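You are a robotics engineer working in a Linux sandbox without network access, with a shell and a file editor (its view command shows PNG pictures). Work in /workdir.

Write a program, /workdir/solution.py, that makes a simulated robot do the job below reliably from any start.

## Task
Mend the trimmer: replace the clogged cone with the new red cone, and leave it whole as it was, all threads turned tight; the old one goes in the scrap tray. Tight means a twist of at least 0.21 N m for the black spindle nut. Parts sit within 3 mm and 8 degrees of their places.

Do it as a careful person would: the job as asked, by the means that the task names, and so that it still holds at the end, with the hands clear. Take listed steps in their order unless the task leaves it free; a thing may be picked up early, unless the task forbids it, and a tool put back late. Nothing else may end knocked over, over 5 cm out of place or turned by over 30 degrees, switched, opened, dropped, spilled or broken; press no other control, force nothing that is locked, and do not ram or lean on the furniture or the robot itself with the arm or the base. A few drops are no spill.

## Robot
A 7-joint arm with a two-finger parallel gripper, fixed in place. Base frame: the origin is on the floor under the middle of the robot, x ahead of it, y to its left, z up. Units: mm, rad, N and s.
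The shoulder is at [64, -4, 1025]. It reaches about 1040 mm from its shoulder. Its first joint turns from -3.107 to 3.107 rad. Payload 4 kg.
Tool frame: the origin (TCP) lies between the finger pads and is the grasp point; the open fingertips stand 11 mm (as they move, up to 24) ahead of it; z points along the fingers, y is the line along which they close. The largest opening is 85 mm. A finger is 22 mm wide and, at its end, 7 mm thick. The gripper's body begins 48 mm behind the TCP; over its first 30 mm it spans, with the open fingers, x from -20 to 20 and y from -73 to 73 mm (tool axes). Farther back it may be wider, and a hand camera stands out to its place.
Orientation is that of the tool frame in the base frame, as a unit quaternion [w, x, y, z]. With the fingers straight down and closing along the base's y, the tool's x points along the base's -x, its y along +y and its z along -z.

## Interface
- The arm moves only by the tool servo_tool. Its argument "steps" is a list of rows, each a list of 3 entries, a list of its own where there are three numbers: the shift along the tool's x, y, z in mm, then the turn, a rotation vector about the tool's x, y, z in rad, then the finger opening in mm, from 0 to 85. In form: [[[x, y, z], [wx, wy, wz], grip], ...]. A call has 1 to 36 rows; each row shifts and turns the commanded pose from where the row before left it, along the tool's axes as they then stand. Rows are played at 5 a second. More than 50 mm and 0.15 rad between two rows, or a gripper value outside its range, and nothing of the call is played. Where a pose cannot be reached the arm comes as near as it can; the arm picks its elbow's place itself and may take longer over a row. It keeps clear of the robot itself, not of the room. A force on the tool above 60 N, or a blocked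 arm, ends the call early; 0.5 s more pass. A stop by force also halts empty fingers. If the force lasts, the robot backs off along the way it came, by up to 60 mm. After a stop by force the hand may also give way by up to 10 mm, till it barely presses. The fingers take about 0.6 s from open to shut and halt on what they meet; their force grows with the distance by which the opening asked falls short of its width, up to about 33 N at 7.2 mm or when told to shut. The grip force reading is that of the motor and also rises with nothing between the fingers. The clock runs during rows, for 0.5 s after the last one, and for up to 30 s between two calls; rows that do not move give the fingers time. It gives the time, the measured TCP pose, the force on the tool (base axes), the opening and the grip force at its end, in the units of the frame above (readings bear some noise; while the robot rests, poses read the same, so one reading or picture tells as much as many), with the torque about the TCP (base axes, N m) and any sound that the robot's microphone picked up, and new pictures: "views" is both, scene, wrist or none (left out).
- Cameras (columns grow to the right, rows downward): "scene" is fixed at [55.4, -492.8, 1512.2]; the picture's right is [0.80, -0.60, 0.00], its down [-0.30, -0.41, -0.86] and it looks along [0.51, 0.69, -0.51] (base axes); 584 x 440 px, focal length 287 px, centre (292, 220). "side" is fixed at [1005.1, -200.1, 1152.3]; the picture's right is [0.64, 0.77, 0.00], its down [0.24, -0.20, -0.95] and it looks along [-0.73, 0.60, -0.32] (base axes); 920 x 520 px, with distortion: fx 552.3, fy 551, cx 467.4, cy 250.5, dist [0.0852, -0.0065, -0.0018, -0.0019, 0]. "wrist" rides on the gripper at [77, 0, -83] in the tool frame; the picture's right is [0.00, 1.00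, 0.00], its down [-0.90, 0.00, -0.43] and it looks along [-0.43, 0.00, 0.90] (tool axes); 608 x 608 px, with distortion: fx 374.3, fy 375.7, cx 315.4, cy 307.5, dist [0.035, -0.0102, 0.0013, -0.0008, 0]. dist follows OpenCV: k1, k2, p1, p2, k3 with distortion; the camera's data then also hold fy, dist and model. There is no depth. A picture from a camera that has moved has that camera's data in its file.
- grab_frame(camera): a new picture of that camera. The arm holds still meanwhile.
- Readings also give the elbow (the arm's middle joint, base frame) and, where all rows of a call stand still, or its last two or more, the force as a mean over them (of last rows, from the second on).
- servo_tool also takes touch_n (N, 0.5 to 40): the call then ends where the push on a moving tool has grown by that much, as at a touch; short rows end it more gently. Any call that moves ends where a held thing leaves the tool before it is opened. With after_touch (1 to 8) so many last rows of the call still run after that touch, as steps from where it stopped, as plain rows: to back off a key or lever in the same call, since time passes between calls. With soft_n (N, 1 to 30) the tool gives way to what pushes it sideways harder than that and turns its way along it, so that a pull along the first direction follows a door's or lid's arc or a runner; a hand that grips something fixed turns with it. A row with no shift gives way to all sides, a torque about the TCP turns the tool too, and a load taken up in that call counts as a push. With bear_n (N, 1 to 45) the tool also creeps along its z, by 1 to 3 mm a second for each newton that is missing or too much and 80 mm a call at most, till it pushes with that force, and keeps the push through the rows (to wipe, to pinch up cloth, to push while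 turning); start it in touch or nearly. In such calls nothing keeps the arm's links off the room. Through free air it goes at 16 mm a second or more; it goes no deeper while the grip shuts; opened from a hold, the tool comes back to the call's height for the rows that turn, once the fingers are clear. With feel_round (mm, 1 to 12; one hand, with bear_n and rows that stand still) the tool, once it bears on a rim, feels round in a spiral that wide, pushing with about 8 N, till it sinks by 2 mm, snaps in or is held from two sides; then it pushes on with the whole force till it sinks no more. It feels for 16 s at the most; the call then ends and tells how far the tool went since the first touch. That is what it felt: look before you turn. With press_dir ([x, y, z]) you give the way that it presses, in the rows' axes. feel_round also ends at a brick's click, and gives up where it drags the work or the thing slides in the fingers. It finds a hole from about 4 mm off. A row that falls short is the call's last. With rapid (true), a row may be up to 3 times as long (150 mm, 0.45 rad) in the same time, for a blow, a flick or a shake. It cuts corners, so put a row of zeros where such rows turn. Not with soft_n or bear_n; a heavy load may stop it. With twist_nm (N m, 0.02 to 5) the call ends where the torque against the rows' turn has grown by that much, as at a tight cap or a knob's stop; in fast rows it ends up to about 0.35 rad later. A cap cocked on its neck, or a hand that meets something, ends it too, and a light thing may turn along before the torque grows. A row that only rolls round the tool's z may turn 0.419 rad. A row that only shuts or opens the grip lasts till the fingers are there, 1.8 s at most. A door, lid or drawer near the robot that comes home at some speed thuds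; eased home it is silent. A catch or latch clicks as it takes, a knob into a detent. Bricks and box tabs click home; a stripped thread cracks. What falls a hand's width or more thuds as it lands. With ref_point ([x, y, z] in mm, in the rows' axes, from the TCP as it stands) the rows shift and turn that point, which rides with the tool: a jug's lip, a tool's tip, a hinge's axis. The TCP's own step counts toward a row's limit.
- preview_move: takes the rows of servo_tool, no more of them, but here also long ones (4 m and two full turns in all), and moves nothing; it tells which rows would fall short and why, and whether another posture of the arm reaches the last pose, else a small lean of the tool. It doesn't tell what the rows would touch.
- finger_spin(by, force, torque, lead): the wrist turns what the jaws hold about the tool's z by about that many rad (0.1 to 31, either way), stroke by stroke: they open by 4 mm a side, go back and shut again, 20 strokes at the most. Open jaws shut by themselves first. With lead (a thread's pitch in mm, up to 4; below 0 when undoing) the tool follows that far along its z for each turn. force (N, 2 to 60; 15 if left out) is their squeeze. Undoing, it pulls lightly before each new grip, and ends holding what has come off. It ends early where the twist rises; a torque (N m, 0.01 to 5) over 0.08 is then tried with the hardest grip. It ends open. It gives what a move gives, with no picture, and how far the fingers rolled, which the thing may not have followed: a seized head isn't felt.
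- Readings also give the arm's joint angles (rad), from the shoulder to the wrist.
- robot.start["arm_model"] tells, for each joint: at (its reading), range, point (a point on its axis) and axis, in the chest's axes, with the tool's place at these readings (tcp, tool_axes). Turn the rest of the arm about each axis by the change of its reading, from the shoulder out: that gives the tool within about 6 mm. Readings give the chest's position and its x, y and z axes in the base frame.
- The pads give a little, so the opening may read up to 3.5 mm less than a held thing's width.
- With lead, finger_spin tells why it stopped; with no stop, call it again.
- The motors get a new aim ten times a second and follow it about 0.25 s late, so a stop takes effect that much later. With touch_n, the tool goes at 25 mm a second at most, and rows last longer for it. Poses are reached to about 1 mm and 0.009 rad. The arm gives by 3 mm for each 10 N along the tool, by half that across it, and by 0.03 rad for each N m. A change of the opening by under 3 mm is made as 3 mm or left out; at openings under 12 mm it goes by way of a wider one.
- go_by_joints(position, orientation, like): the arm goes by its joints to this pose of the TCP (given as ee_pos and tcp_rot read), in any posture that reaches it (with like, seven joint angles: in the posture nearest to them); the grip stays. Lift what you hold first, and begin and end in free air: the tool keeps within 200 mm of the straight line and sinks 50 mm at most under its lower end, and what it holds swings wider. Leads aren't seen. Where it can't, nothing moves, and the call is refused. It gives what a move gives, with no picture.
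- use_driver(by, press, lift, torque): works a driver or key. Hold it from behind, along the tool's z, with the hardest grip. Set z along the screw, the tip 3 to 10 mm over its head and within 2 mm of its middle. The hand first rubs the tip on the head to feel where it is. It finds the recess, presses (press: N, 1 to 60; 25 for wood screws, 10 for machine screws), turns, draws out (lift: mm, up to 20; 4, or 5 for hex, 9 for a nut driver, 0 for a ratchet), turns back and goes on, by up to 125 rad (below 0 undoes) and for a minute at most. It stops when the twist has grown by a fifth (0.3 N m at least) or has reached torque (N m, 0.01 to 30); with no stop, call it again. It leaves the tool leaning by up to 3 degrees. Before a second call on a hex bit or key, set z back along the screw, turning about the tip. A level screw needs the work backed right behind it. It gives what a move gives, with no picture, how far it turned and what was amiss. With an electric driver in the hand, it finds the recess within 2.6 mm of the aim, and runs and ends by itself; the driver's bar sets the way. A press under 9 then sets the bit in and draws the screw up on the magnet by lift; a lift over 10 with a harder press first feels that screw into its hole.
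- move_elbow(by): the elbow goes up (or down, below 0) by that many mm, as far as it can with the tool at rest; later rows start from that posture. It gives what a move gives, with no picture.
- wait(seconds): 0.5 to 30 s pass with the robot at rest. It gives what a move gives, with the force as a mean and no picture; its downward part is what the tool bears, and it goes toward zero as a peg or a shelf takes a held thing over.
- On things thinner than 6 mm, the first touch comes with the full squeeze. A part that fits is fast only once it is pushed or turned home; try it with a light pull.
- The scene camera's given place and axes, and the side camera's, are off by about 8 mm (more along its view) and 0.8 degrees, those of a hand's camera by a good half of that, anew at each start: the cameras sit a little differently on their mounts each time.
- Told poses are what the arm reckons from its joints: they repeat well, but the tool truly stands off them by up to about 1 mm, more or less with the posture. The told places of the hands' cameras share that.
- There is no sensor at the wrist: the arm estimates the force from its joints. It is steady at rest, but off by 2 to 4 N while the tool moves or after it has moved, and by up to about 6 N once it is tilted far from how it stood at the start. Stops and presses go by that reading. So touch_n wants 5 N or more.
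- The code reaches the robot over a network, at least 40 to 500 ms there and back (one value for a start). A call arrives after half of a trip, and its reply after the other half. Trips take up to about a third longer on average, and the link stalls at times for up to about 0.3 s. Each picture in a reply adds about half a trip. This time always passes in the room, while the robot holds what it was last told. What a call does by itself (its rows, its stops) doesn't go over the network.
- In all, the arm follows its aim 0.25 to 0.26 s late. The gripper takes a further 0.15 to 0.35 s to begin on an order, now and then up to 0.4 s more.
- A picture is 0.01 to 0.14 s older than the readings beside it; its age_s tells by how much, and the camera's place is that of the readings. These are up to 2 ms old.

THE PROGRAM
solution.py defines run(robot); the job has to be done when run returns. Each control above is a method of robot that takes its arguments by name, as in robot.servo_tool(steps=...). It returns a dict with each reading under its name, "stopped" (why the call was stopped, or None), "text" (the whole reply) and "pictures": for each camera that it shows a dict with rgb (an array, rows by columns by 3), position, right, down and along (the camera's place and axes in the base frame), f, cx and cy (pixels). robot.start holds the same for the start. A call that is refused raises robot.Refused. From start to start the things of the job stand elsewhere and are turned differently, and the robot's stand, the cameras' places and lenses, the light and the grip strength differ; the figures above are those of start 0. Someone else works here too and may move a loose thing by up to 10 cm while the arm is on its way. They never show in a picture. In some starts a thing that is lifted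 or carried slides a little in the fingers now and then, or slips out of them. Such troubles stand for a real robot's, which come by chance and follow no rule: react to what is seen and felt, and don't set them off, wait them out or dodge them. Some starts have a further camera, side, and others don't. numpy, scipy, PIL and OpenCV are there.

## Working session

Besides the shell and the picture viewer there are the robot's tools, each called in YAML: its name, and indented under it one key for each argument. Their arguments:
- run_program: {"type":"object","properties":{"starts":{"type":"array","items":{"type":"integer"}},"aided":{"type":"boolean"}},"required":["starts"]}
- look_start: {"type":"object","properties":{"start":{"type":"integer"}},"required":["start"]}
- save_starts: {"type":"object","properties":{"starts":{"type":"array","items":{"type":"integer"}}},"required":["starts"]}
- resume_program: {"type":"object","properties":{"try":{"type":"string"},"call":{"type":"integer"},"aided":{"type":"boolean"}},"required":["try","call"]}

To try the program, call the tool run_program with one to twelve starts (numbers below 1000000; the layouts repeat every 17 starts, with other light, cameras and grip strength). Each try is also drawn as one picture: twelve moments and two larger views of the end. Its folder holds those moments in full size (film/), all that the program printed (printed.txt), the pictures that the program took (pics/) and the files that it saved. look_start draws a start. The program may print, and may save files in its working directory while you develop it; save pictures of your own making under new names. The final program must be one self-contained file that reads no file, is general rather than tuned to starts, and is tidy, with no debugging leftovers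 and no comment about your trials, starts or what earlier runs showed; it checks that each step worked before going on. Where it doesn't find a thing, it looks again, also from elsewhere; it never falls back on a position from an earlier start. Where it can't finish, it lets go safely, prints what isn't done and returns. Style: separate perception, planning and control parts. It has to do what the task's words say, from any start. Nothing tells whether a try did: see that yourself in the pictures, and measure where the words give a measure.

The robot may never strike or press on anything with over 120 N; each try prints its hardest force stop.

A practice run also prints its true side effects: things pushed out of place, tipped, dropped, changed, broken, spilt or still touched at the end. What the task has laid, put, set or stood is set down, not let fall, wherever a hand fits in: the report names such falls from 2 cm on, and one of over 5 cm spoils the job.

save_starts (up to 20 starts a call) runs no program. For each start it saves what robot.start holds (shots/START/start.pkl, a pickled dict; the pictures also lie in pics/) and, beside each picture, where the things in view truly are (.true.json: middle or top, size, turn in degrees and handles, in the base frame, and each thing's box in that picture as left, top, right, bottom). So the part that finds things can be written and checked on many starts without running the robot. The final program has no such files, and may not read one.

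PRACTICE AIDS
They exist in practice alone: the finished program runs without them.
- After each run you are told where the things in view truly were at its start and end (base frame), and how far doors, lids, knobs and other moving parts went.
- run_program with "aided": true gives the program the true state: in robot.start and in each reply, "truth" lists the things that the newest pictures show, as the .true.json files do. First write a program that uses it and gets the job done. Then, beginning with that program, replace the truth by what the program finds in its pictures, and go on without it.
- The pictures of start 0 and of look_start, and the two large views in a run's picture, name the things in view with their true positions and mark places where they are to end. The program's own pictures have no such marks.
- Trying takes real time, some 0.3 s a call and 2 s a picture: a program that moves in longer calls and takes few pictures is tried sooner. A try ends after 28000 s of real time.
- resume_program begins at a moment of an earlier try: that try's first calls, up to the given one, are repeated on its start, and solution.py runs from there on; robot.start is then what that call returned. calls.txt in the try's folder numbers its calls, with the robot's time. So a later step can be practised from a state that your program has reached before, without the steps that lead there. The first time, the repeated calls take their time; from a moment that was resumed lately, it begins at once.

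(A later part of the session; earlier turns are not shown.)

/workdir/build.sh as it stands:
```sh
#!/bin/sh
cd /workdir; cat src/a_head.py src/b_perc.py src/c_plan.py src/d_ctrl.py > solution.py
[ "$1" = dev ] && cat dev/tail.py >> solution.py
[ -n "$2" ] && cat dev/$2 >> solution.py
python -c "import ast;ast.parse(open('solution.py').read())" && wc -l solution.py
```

run_program:
  starts: [115,10,205,221,224,227,228,229]
  aided: true

```text
start 115: the program ran to its end; ended at 50 s after 30 calls; force stops 0; side effects: none; picture: runs/029_start115/film.png
truly, at the start (base frame, mm): red cone middle [416.0, 487.0, 758.0], turned 163.0 degrees; steel flange middle [541.0, 400.0, 864.0], turned -45.0 degrees; black spindle nut middle [541.0, 400.0, 877.0], turned -45.0 degrees; clogged cone middle [541.0, 400.0, 842.0], turned -45.0 degrees; scrap tray top [665.0, 255.0, 744.0], turned -45.0 degrees
truly, at the end (base frame, mm): red cone middle [416.0, 487.0, 758.0], turned 163.0 degrees; steel flange middle [541.0, 400.0, 864.0], turned -45.0 degrees; black spindle nut middle [541.0, 400.0, 877.0], turned -45.0 degrees; clogged cone middle [541.0, 400.0, 842.0], turned -45.0 degrees; scrap tray top [665.0, 255.0, 744.0], turned -45.0 degrees; arch trimmer middle [541.0, 400.0, 811.0], turned -45.0 degrees; cast brush middle [664.0, 481.0, 748.0], turned -37.0 degrees; scrap tray middle [665.0, 255.0, 752.0], turned -45.0 degrees; dial middle [544.0, 630.0, 788.0], turned to 0.0 degrees (shut 0.0, open 355.0); kitchen timer middle [544.0, 630.0, 757.0], turned -45.0 degrees; bath time dial middle [783.0, 650.0, 775.0], turned to 0.0 degrees (shut 0.0, open 270.0); bath go key middle [818.0, 624.0, 775.0], slid to -0.0 (shut 0.0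, open 2.0); kitchen scale tare button middle [869.0, 268.0, 759.0], slid to -0.0 (shut 0.0, open 2.0); kitchen scale middle [891.0, 368.0, 749.0], turned -45.0 degrees; curing time dial middle [574.0, 787.0, 825.0], turned to 0.0 degrees (shut 0.0, open 270.0); top blue cabinet drawer middle [491.0, 435.0, 526.0], slid to 0.0 (shut 0.0, open 315.0)
truly, parts that move: kitchen scale tare button slides from 0 (shut) to 2 (open) mm: -0 at the start, -0 to -0 on the way, -0 at the end; dial turns from 0 (shut) to 355 (open) degrees: 0 at the start, 0 to 0 on the way, 0 at the end; bath time dial turns from 0 (shut) to 270 (open) degrees: 0 at the start, 0 to 0 on the way, 0 at the end; bath go key slides from 0 (shut) to 2 (open) mm: -0 at the start, -0 to -0 on the way, -0 at the end; curing time dial turns from 0 (shut) to 270 (open) degrees: 0 at the start, 0 to 0 on the way, 0 at the end; top blue cabinet drawer slides from 0 (shut) to 315 (open) mm: 0 at the start, 0 to 0 on the way, 0 at the end
posture True [ 501.14  188.96 1080.  ] swivel 0.01 roll 0.01
spindle [542.71 400.75] 741.0 swivel 0.15

start 10: the program ran to its end; ended at 46 s after 30 calls; force stops 0; side effects: none; picture: runs/029_start10/film.png
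truly, at the start (base frame, mm): red cone middle [502.0, 435.0, 758.0], turned -179.0 degrees; black spindle nut middle [576.0, 364.0, 877.0], turned -45.0 degrees; clogged cone middle [576.0, 364.0, 842.0], turned -45.0 degrees; scrap tray top [700.0, 219.0, 744.0], turned -45.0 degrees
truly, at the end (base frame, mm): red cone middle [502.0, 435.0, 758.0], turned -179.0 degrees; steel flange middle [576.0, 364.0, 864.0], turned -45.0 degrees; black spindle nut middle [576.0, 364.0, 877.0], turned -45.0 degrees; clogged cone middle [576.0, 364.0, 842.0], turned -45.0 degrees; scrap tray top [700.0, 219.0, 744.0], turned -45.0 degrees; arch trimmer middle [576.0, 364.0, 811.0], turned -45.0 degrees; cast brush middle [700.0, 446.0, 748.0], turned -37.0 degrees; scrap tray middle [700.0, 219.0, 752.0], turned -45.0 degrees; dial middle [580.0, 594.0, 788.0], turned to 0.0 degrees (shut 0.0, open 355.0); kitchen timer middle [580.0, 594.0, 757.0], turned -45.0 degrees; bath time dial middle [819.0, 614.0, 775.0], turned to 0.0 degrees (shut 0.0, open 270.0); bath go key middle [854.0, 588.0, 775.0], slid to -0.0 (shut 0.0, open 2.0); kitchen scale tare button middle [904.0, 233.0, 759.0], slid to -0.0 (shut 0.0, open 2.0); kitchen scale middle [926.0, 333.0, 749.0], turned -45.0 degrees; curing time dial middle [609.0, 751.0, 825.0], turned to 0.0 degrees (shut 0.0, open 270.0); top blue cabinet drawer middle [527.0, 400.0, 526.0], slid to 0.0 (shut 0.0, open 315.0)
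truly, parts that move: kitchen scale tare button slides from 0 (shut) to 2 (open) mm: -0 at the start, -0 to -0 on the way, -0 at the end; dial turns from 0 (shut) to 355 (open) degrees: 0 at the start, 0 to 0 on the way, 0 at the end; bath time dial turns from 0 (shut) to 270 (open) degrees: 0 at the start, 0 to 0 on the way, 0 at the end; bath go key slides from 0 (shut) to 2 (open) mm: -0 at the start, -0 to -0 on the way, -0 at the end; curing time dial turns from 0 (shut) to 270 (open) degrees: 0 at the start, 0 to 0 on the way, 0 at the end; top blue cabinet drawer slides from 0 (shut) to 315 (open) mm: 0 at the start, 0 to 0 on the way, 0 at the end
posture True [ 514.02  155.77 1080.  ] swivel -0.12 roll -0.04
spindle [574.53 362.97] 739.5 swivel 0.34

start 205: the program ran to its end; ended at 58 s after 30 calls; force stops 0; side effects: none; picture: runs/029_start205/film.png
truly, at the start (base frame, mm): red cone middle [394.0, 518.0, 758.0], turned 156.0 degrees; steel flange middle [611.0, 400.0, 864.0], turned -45.0 degrees; black spindle nut middle [611.0, 400.0, 877.0], turned -45.0 degrees; clogged cone middle [611.0, 400.0, 842.0], turned -45.0 degrees; scrap tray top [735.0, 255.0, 744.0], turned -45.0 degrees
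truly, at the end (base frame, mm): red cone middle [394.0, 518.0, 758.0], turned 156.0 degrees; steel flange middle [611.0, 400.0, 864.0], turned -45.0 degrees; black spindle nut middle [611.0, 400.0, 877.0], turned -45.0 degrees; clogged cone middle [611.0, 400.0, 842.0], turned -45.0 degrees; scrap tray top [735.0, 255.0, 744.0], turned -45.0 degrees; arch trimmer middle [611.0, 400.0, 811.0], turned -45.0 degrees; cast brush middle [735.0, 481.0, 748.0], turned -37.0 degrees; scrap tray middle [735.0, 255.0, 752.0], turned -45.0 degrees; dial middle [615.0, 630.0, 788.0], turned to 0.0 degrees (shut 0.0, open 355.0); kitchen timer middle [615.0, 630.0, 757.0], turned -45.0 degrees; bath time dial middle [854.0, 650.0, 775.0], turned to 0.0 degrees (shut 0.0, open 270.0); bath go key middle [889.0, 624.0, 775.0], slid to -0.0 (shut 0.0, open 2.0); kitchen scale tare button middle [940.0, 268.0, 759.0], slid to -0.0 (shut 0.0, open 2.0); kitchen scale middle [962.0, 368.0, 749.0], turned -45.0 degrees; curing time dial middle [645.0, 787.0, 825.0], turned to 0.0 degrees (shut 0.0, open 270.0); top blue cabinet drawer middle [562.0, 435.0, 526.0], slid to 0.0 (shut 0.0, open 315.0)
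truly, parts that move: kitchen scale tare button slides from 0 (shut) to 2 (open) mm: -0 at the start, -0 to -0 on the way, -0 at the end; dial turns from 0 (shut) to 355 (open) degrees: 0 at the start, 0 to 0 on the way, 0 at the end; bath time dial turns from 0 (shut) to 270 (open) degrees: 0 at the start, 0 to 0 on the way, 0 at the end; bath go key slides from 0 (shut) to 2 (open) mm: -0 at the start, -0 to -0 on the way, -0 at the end; curing time dial turns from 0 (shut) to 270 (open) degrees: 0 at the start, 0 to 0 on the way, 0 at the end; top blue cabinet drawer slides from 0 (shut) to 315 (open) mm: 0 at the start, 0 to 0 on the way, 0 at the end
posture True [ 507.09  174.27 1080.  ] swivel 0.01 roll 0.01
spindle [610.99 398.63] 739.9 swivel 0.33

start 221: the program ran to its end; ended at 45 s after 30 calls; force stops 0; side effects: none; picture: runs/029_start221/film.png
truly, at the start (base frame, mm): red cone middle [409.0, 604.0, 758.0], turned -16.0 degrees; steel flange middle [505.0, 364.0, 864.0], turned -45.0 degrees; black spindle nut middle [505.0, 364.0, 877.0], turned -45.0 degrees; clogged cone middle [505.0, 364.0, 842.0], turned -45.0 degrees; scrap tray top [629.0, 219.0, 744.0], turned -45.0 degrees
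truly, at the end (base frame, mm): red cone middle [409.0, 604.0, 758.0], turned -16.0 degrees; steel flange middle [505.0, 364.0, 864.0], turned -45.0 degrees; black spindle nut middle [505.0, 364.0, 877.0], turned -45.0 degrees; clogged cone middle [505.0, 364.0, 842.0], turned -45.0 degrees; scrap tray top [629.0, 219.0, 744.0], turned -45.0 degrees; arch trimmer middle [505.0, 364.0, 811.0], turned -45.0 degrees; cast brush middle [629.0, 446.0, 748.0], turned -37.0 degrees; scrap tray middle [629.0, 219.0, 752.0], turned -45.0 degrees; dial middle [509.0, 594.0, 788.0], turned to 0.0 degrees (shut 0.0, open 355.0); kitchen timer middle [509.0, 594.0, 757.0], turned -45.0 degrees; bath time dial middle [748.0, 614.0, 775.0], turned to 0.0 degrees (shut 0.0, open 270.0); bath go key middle [783.0, 588.0, 775.0], slid to -0.0 (shut 0.0, open 2.0); kitchen scale middle [855.0, 333.0, 749.0], turned -45.0 degrees; curing time dial middle [539.0, 751.0, 825.0], turned to 0.0 degrees (shut 0.0, open 270.0); top blue cabinet drawer middle [456.0, 400.0, 526.0], slid to 0.0 (shut 0.0, open 315.0); bath lid middle [785.0, 672.0, 880.0], turned -45.0 degrees
truly, parts that move: kitchen scale tare button slides from 0 (shut) to 2 (open) mm: -0 at the start, -0 to -0 on the way, -0 at the end; dial turns from 0 (shut) to 355 (open) degrees: 0 at the start, 0 to 0 on the way, 0 at the end; bath time dial turns from 0 (shut) to 270 (open) degrees: 0 at the start, 0 to 0 on the way, 0 at the end; bath go key slides from 0 (shut) to 2 (open) mm: -0 at the start, -0 to -0 on the way, -0 at the end; curing time dial turns from 0 (shut) to 270 (open) degrees: 0 at the start, 0 to 0 on the way, 0 at the end; top blue cabinet drawer slides from 0 (shut) to 315 (open) mm: 0 at the start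, 0 to 0 on the way, 0 at the end
posture True [ 507.07  175.19 1080.  ] swivel -0.01 roll 0.00
spindle [503.52 364.05] 740.0 swivel 0.36

start 224: the program ran to its end; ended at 56 s after 30 calls; force stops 0; side effects: none; picture: runs/029_start224/film.png
truly, at the start (base frame, mm): red cone middle [460.0, 331.0, 758.0], turned -10.0 degrees; steel flange middle [576.0, 294.0, 864.0], turned -45.0 degrees; black spindle nut middle [576.0, 294.0, 877.0], turned -45.0 degrees; clogged cone middle [576.0, 294.0, 842.0], turned -45.0 degrees; scrap tray top [700.0, 149.0, 744.0], turned -45.0 degrees; arch trimmer middle [576.0, 294.0, 811.0], turned -45.0 degrees
truly, at the end (base frame, mm): red cone middle [460.0, 331.0, 758.0], turned -10.0 degrees; steel flange middle [576.0, 294.0, 864.0], turned -45.0 degrees; black spindle nut middle [576.0, 294.0, 877.0], turned -45.0 degrees; clogged cone middle [576.0, 294.0, 842.0], turned -45.0 degrees; scrap tray top [700.0, 149.0, 744.0], turned -45.0 degrees; arch trimmer middle [576.0, 294.0, 811.0], turned -45.0 degrees; cast brush middle [700.0, 375.0, 748.0], turned -37.0 degrees; scrap tray middle [700.0, 149.0, 752.0], turned -45.0 degrees; dial middle [580.0, 523.0, 788.0], turned to 0.0 degrees (shut 0.0, open 355.0); kitchen timer middle [580.0, 523.0, 757.0], turned -45.0 degrees; bath time dial middle [819.0, 543.0, 775.0], turned to 0.0 degrees (shut 0.0, open 270.0); bath go key middle [854.0, 518.0, 775.0], slid to -0.0 (shut 0.0, open 2.0); kitchen scale tare button middle [904.0, 162.0, 759.0], slid to -0.0 (shut 0.0, open 2.0); kitchen scale middle [926.0, 262.0, 749.0], turned -45.0 degrees; curing time dial middle [609.0, 681.0, 825.0], turned to 0.0 degrees (shut 0.0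, open 270.0); top blue cabinet drawer middle [527.0, 329.0, 526.0], slid to 0.0 (shut 0.0, open 315.0)
truly, parts that move: kitchen scale tare button slides from 0 (shut) to 2 (open) mm: -0 at the start, -0 to -0 on the way, -0 at the end; dial turns from 0 (shut) to 355 (open) degrees: 0 at the start, 0 to 0 on the way, 0 at the end; bath time dial turns from 0 (shut) to 270 (open) degrees: 0 at the start, 0 to 0 on the way, 0 at the end; curing time dial turns from 0 (shut) to 270 (open) degrees: 0 at the start, 0 to 0 on the way, 0 at the end; bath go key slides from 0 (shut) to 2 (open) mm: -0 at the start, -0 to -0 on the way, -0 at the end; top blue cabinet drawer slides from 0 (shut) to 315 (open) mm: 0 at the start, 0 to 0 on the way, 0 at the end
posture True [ 528.56  104.29 1080.  ] swivel -0.07 roll -0.02
spindle [576.84 292.41] 740.0 swivel 0.07

start 227: the program ran to its end; ended at 52 s after 29 calls; force stops 0; side effects: none; picture: runs/029_start227/film.png
truly, at the start (base frame, mm): red cone middle [599.0, 115.0, 758.0], turned 85.0 degrees; steel flange middle [565.0, 0.0, 864.0], turned -90.0 degrees; black spindle nut middle [565.0, 0.0, 877.0], turned -90.0 degrees; clogged cone middle [565.0, 0.0, 842.0], turned -90.0 degrees; scrap tray top [550.0, -190.0, 744.0], turned -90.0 degrees; arch trimmer middle [565.0, 0.0, 811.0], turned -90.0 degrees
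truly, at the end (base frame, mm): red cone middle [599.0, 115.0, 758.0], turned 85.0 degrees; steel flange middle [565.0, 0.0, 864.0], turned -90.0 degrees; black spindle nut middle [565.0, 0.0, 877.0], turned -90.0 degrees; clogged cone middle [565.0, 0.0, 842.0], turned -90.0 degrees; scrap tray top [550.0, -190.0, 744.0], turned -90.0 degrees; arch trimmer middle [565.0, 0.0, 811.0], turned -90.0 degrees; cast brush middle [710.0, -30.0, 748.0], turned -82.0 degrees; scrap tray middle [550.0, -190.0, 752.0], turned -90.0 degrees; dial middle [730.0, 160.0, 788.0], turned to 0.0 degrees (shut 0.0, open 355.0); kitchen timer middle [730.0, 160.0, 757.0], turned -90.0 degrees; bath time dial middle [913.0, 5.0, 775.0], turned to 0.0 degrees (shut 0.0, open 270.0); kitchen scale middle [790.0, -270.0, 749.0], turned -90.0 degrees; curing time dial middle [862.0, 250.0, 825.0], turned to 0.0 degrees (shut 0.0, open 270.0); top blue cabinet drawer middle [555.0, 60.0, 526.0], slid to 0.0 (shut 0.0, open 315.0); bath lid middle [980.0, 20.0, 880.0], turned -90.0 degrees; start key middle [869.0, 261.0, 784.0], slid to -0.0 (shut 0.0, open 2.0)
truly, parts that move: kitchen scale tare button slides from 0 (shut) to 2 (open) mm: -0 at the start, -0 to -0 on the way, -0 at the end; dial turns from 0 (shut) to 355 (open) degrees: 0 at the start, 0 to 0 on the way, 0 at the end; bath time dial turns from 0 (shut) to 270 (open) degrees: 0 at the start, 0 to 0 on the way, 0 at the end; curing time dial turns from 0 (shut) to 270 (open) degrees: 0 at the start, 0 to 0 on the way, 0 at the end; bath go key slides from 0 (shut) to 2 (open) mm: -0 at the start, -0 to -0 on the way, -0 at the end; top blue cabinet drawer slides from 0 (shut) to 315 (open) mm: 0 at the start, 0 to 0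 on the way, 0 at the end; start key slides from 0 (shut) to 2 (open) mm: -0 at the start, -0 to -0 on the way, -0 at the end
posture True [ 506.2  -177.03 1080.  ] swivel 0.01 roll 0.01
spindle [564.02  -0.07] 739.7 swivel 0.28

start 228: the program ran to its end; ended at 45 s after 29 calls; force stops 0; side effects: none; picture: runs/029_start228/film.png
truly, at the start (base frame, mm): red cone middle [303.0, 335.0, 758.0], turned 160.0 degrees; steel flange middle [399.0, 400.0, 864.0], turned -45.0 degrees; black spindle nut middle [399.0, 400.0, 877.0], turned -45.0 degrees; clogged cone middle [399.0, 400.0, 842.0], turned -45.0 degrees; scrap tray top [523.0, 255.0, 744.0], turned -45.0 degrees; scrap tray middle [523.0, 255.0, 752.0], turned -45.0 degrees
truly, at the end (base frame, mm): red cone middle [303.0, 335.0, 758.0], turned 160.0 degrees; steel flange middle [399.0, 400.0, 864.0], turned -45.0 degrees; black spindle nut middle [399.0, 400.0, 877.0], turned -45.0 degrees; clogged cone middle [399.0, 400.0, 842.0], turned -45.0 degrees; scrap tray top [523.0, 255.0, 744.0], turned -45.0 degrees; arch trimmer middle [399.0, 400.0, 811.0], turned -45.0 degrees; cast brush middle [523.0, 481.0, 748.0], turned -37.0 degrees; scrap tray middle [523.0, 255.0, 752.0], turned -45.0 degrees; dial middle [403.0, 629.0, 788.0], turned to 0.0 degrees (shut 0.0, open 355.0); kitchen timer middle [403.0, 629.0, 757.0], turned -45.0 degrees; bath time dial middle [642.0, 649.0, 775.0], turned to 0.0 degrees (shut 0.0, open 270.0); bath go key middle [677.0, 624.0, 775.0], slid to -0.0 (shut 0.0, open 2.0); kitchen scale middle [749.0, 368.0, 749.0], turned -45.0 degrees; curing time dial middle [433.0, 787.0, 825.0], turned to 0.0 degrees (shut 0.0, open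 270.0); top blue cabinet drawer middle [350.0, 435.0, 526.0], slid to 0.0 (shut 0.0, open 315.0); bath lid middle [679.0, 707.0, 880.0], turned -45.0 degrees
truly, parts that move: kitchen scale tare button slides from 0 (shut) to 2 (open) mm: -0 at the start, -0 to -0 on the way, -0 at the end; dial turns from 0 (shut) to 355 (open) degrees: 0 at the start, 0 to 0 on the way, 0 at the end; bath time dial turns from 0 (shut) to 270 (open) degrees: 0 at the start, 0 to 0 on the way, 0 at the end; bath go key slides from 0 (shut) to 2 (open) mm: -0 at the start, -0 to -0 on the way, -0 at the end; curing time dial turns from 0 (shut) to 270 (open) degrees: 0 at the start, 0 to 0 on the way, 0 at the end; top blue cabinet drawer slides from 0 (shut) to 315 (open) mm: 0 at the start, 0 to 0 on the way, 0 at the end
posture True [ 483.15  225.93 1080.  ] swivel -0.06 roll -0.02
spindle [398.47 398.64] 739.5 swivel 0.21

start 229: the program ran to its end; ended at 61 s after 30 calls; force stops 0; side effects: none; picture: runs/029_start229/film.png
truly, at the start (base frame, mm): red cone middle [481.0, 512.0, 758.0], turned -83.0 degrees; black spindle nut middle [541.0, 400.0, 877.0], turned -45.0 degrees; clogged cone middle [541.0, 400.0, 842.0], turned -45.0 degrees; scrap tray top [665.0, 255.0, 744.0], turned -45.0 degrees
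truly, at the end (base frame, mm): red cone middle [481.0, 512.0, 758.0], turned -83.0 degrees; steel flange middle [541.0, 400.0, 864.0], turned -45.0 degrees; black spindle nut middle [541.0, 400.0, 877.0], turned -45.0 degrees; clogged cone middle [541.0, 400.0, 842.0], turned -45.0 degrees; scrap tray top [665.0, 255.0, 744.0], turned -45.0 degrees; arch trimmer middle [541.0, 400.0, 811.0], turned -45.0 degrees; cast brush middle [664.0, 481.0, 748.0], turned -37.0 degrees; scrap tray middle [665.0, 255.0, 752.0], turned -45.0 degrees; dial middle [544.0, 630.0, 788.0], turned to 0.0 degrees (shut 0.0, open 355.0); kitchen timer middle [544.0, 630.0, 757.0], turned -45.0 degrees; bath time dial middle [783.0, 650.0, 775.0], turned to 0.0 degrees (shut 0.0, open 270.0); bath go key middle [818.0, 624.0, 775.0], slid to -0.0 (shut 0.0, open 2.0); kitchen scale tare button middle [869.0, 268.0, 759.0], slid to -0.0 (shut 0.0, open 2.0); kitchen scale middle [891.0, 368.0, 749.0], turned -45.0 degrees; curing time dial middle [574.0, 787.0, 825.0], turned to 0.0 degrees (shut 0.0, open 270.0); top blue cabinet drawer middle [491.0, 435.0, 526.0], slid to 0.0 (shut 0.0, open 315.0)
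truly, parts that move: kitchen scale tare button slides from 0 (shut) to 2 (open) mm: -0 at the start, -0 to -0 on the way, -0 at the end; dial turns from 0 (shut) to 355 (open) degrees: 0 at the start, 0 to 0 on the way, 0 at the end; bath time dial turns from 0 (shut) to 270 (open) degrees: 0 at the start, 0 to 0 on the way, 0 at the end; curing time dial turns from 0 (shut) to 270 (open) degrees: 0 at the start, 0 to 0 on the way, 0 at the end; bath go key slides from 0 (shut) to 2 (open) mm: -0 at the start, -0 to -0 on the way, -0 at the end; top blue cabinet drawer slides from 0 (shut) to 315 (open) mm: 0 at the start, 0 to 0 on the way, 0 at the end
posture True [ 505.11  179.7  1080.  ] swivel 0.02 roll 0.01
spindle [540.29 397.75] 740.0 swivel 0.26
```

```bash
cd /workdir && ./build.sh && awk 'length>120' solution.py | wc -l && (python3 -m pyflakes solution.py 2>/dev/null || true) && ls runs/023_start110/film | tail -4 && ls runs/023_start110/pics | tail -4
```

```text
1356 solution.py
0
08_473s.png
09_555s.png
10_701s.png
11_843s.png
247_wrist.json
247_wrist.png
268_wrist.json
268_wrist.png
```

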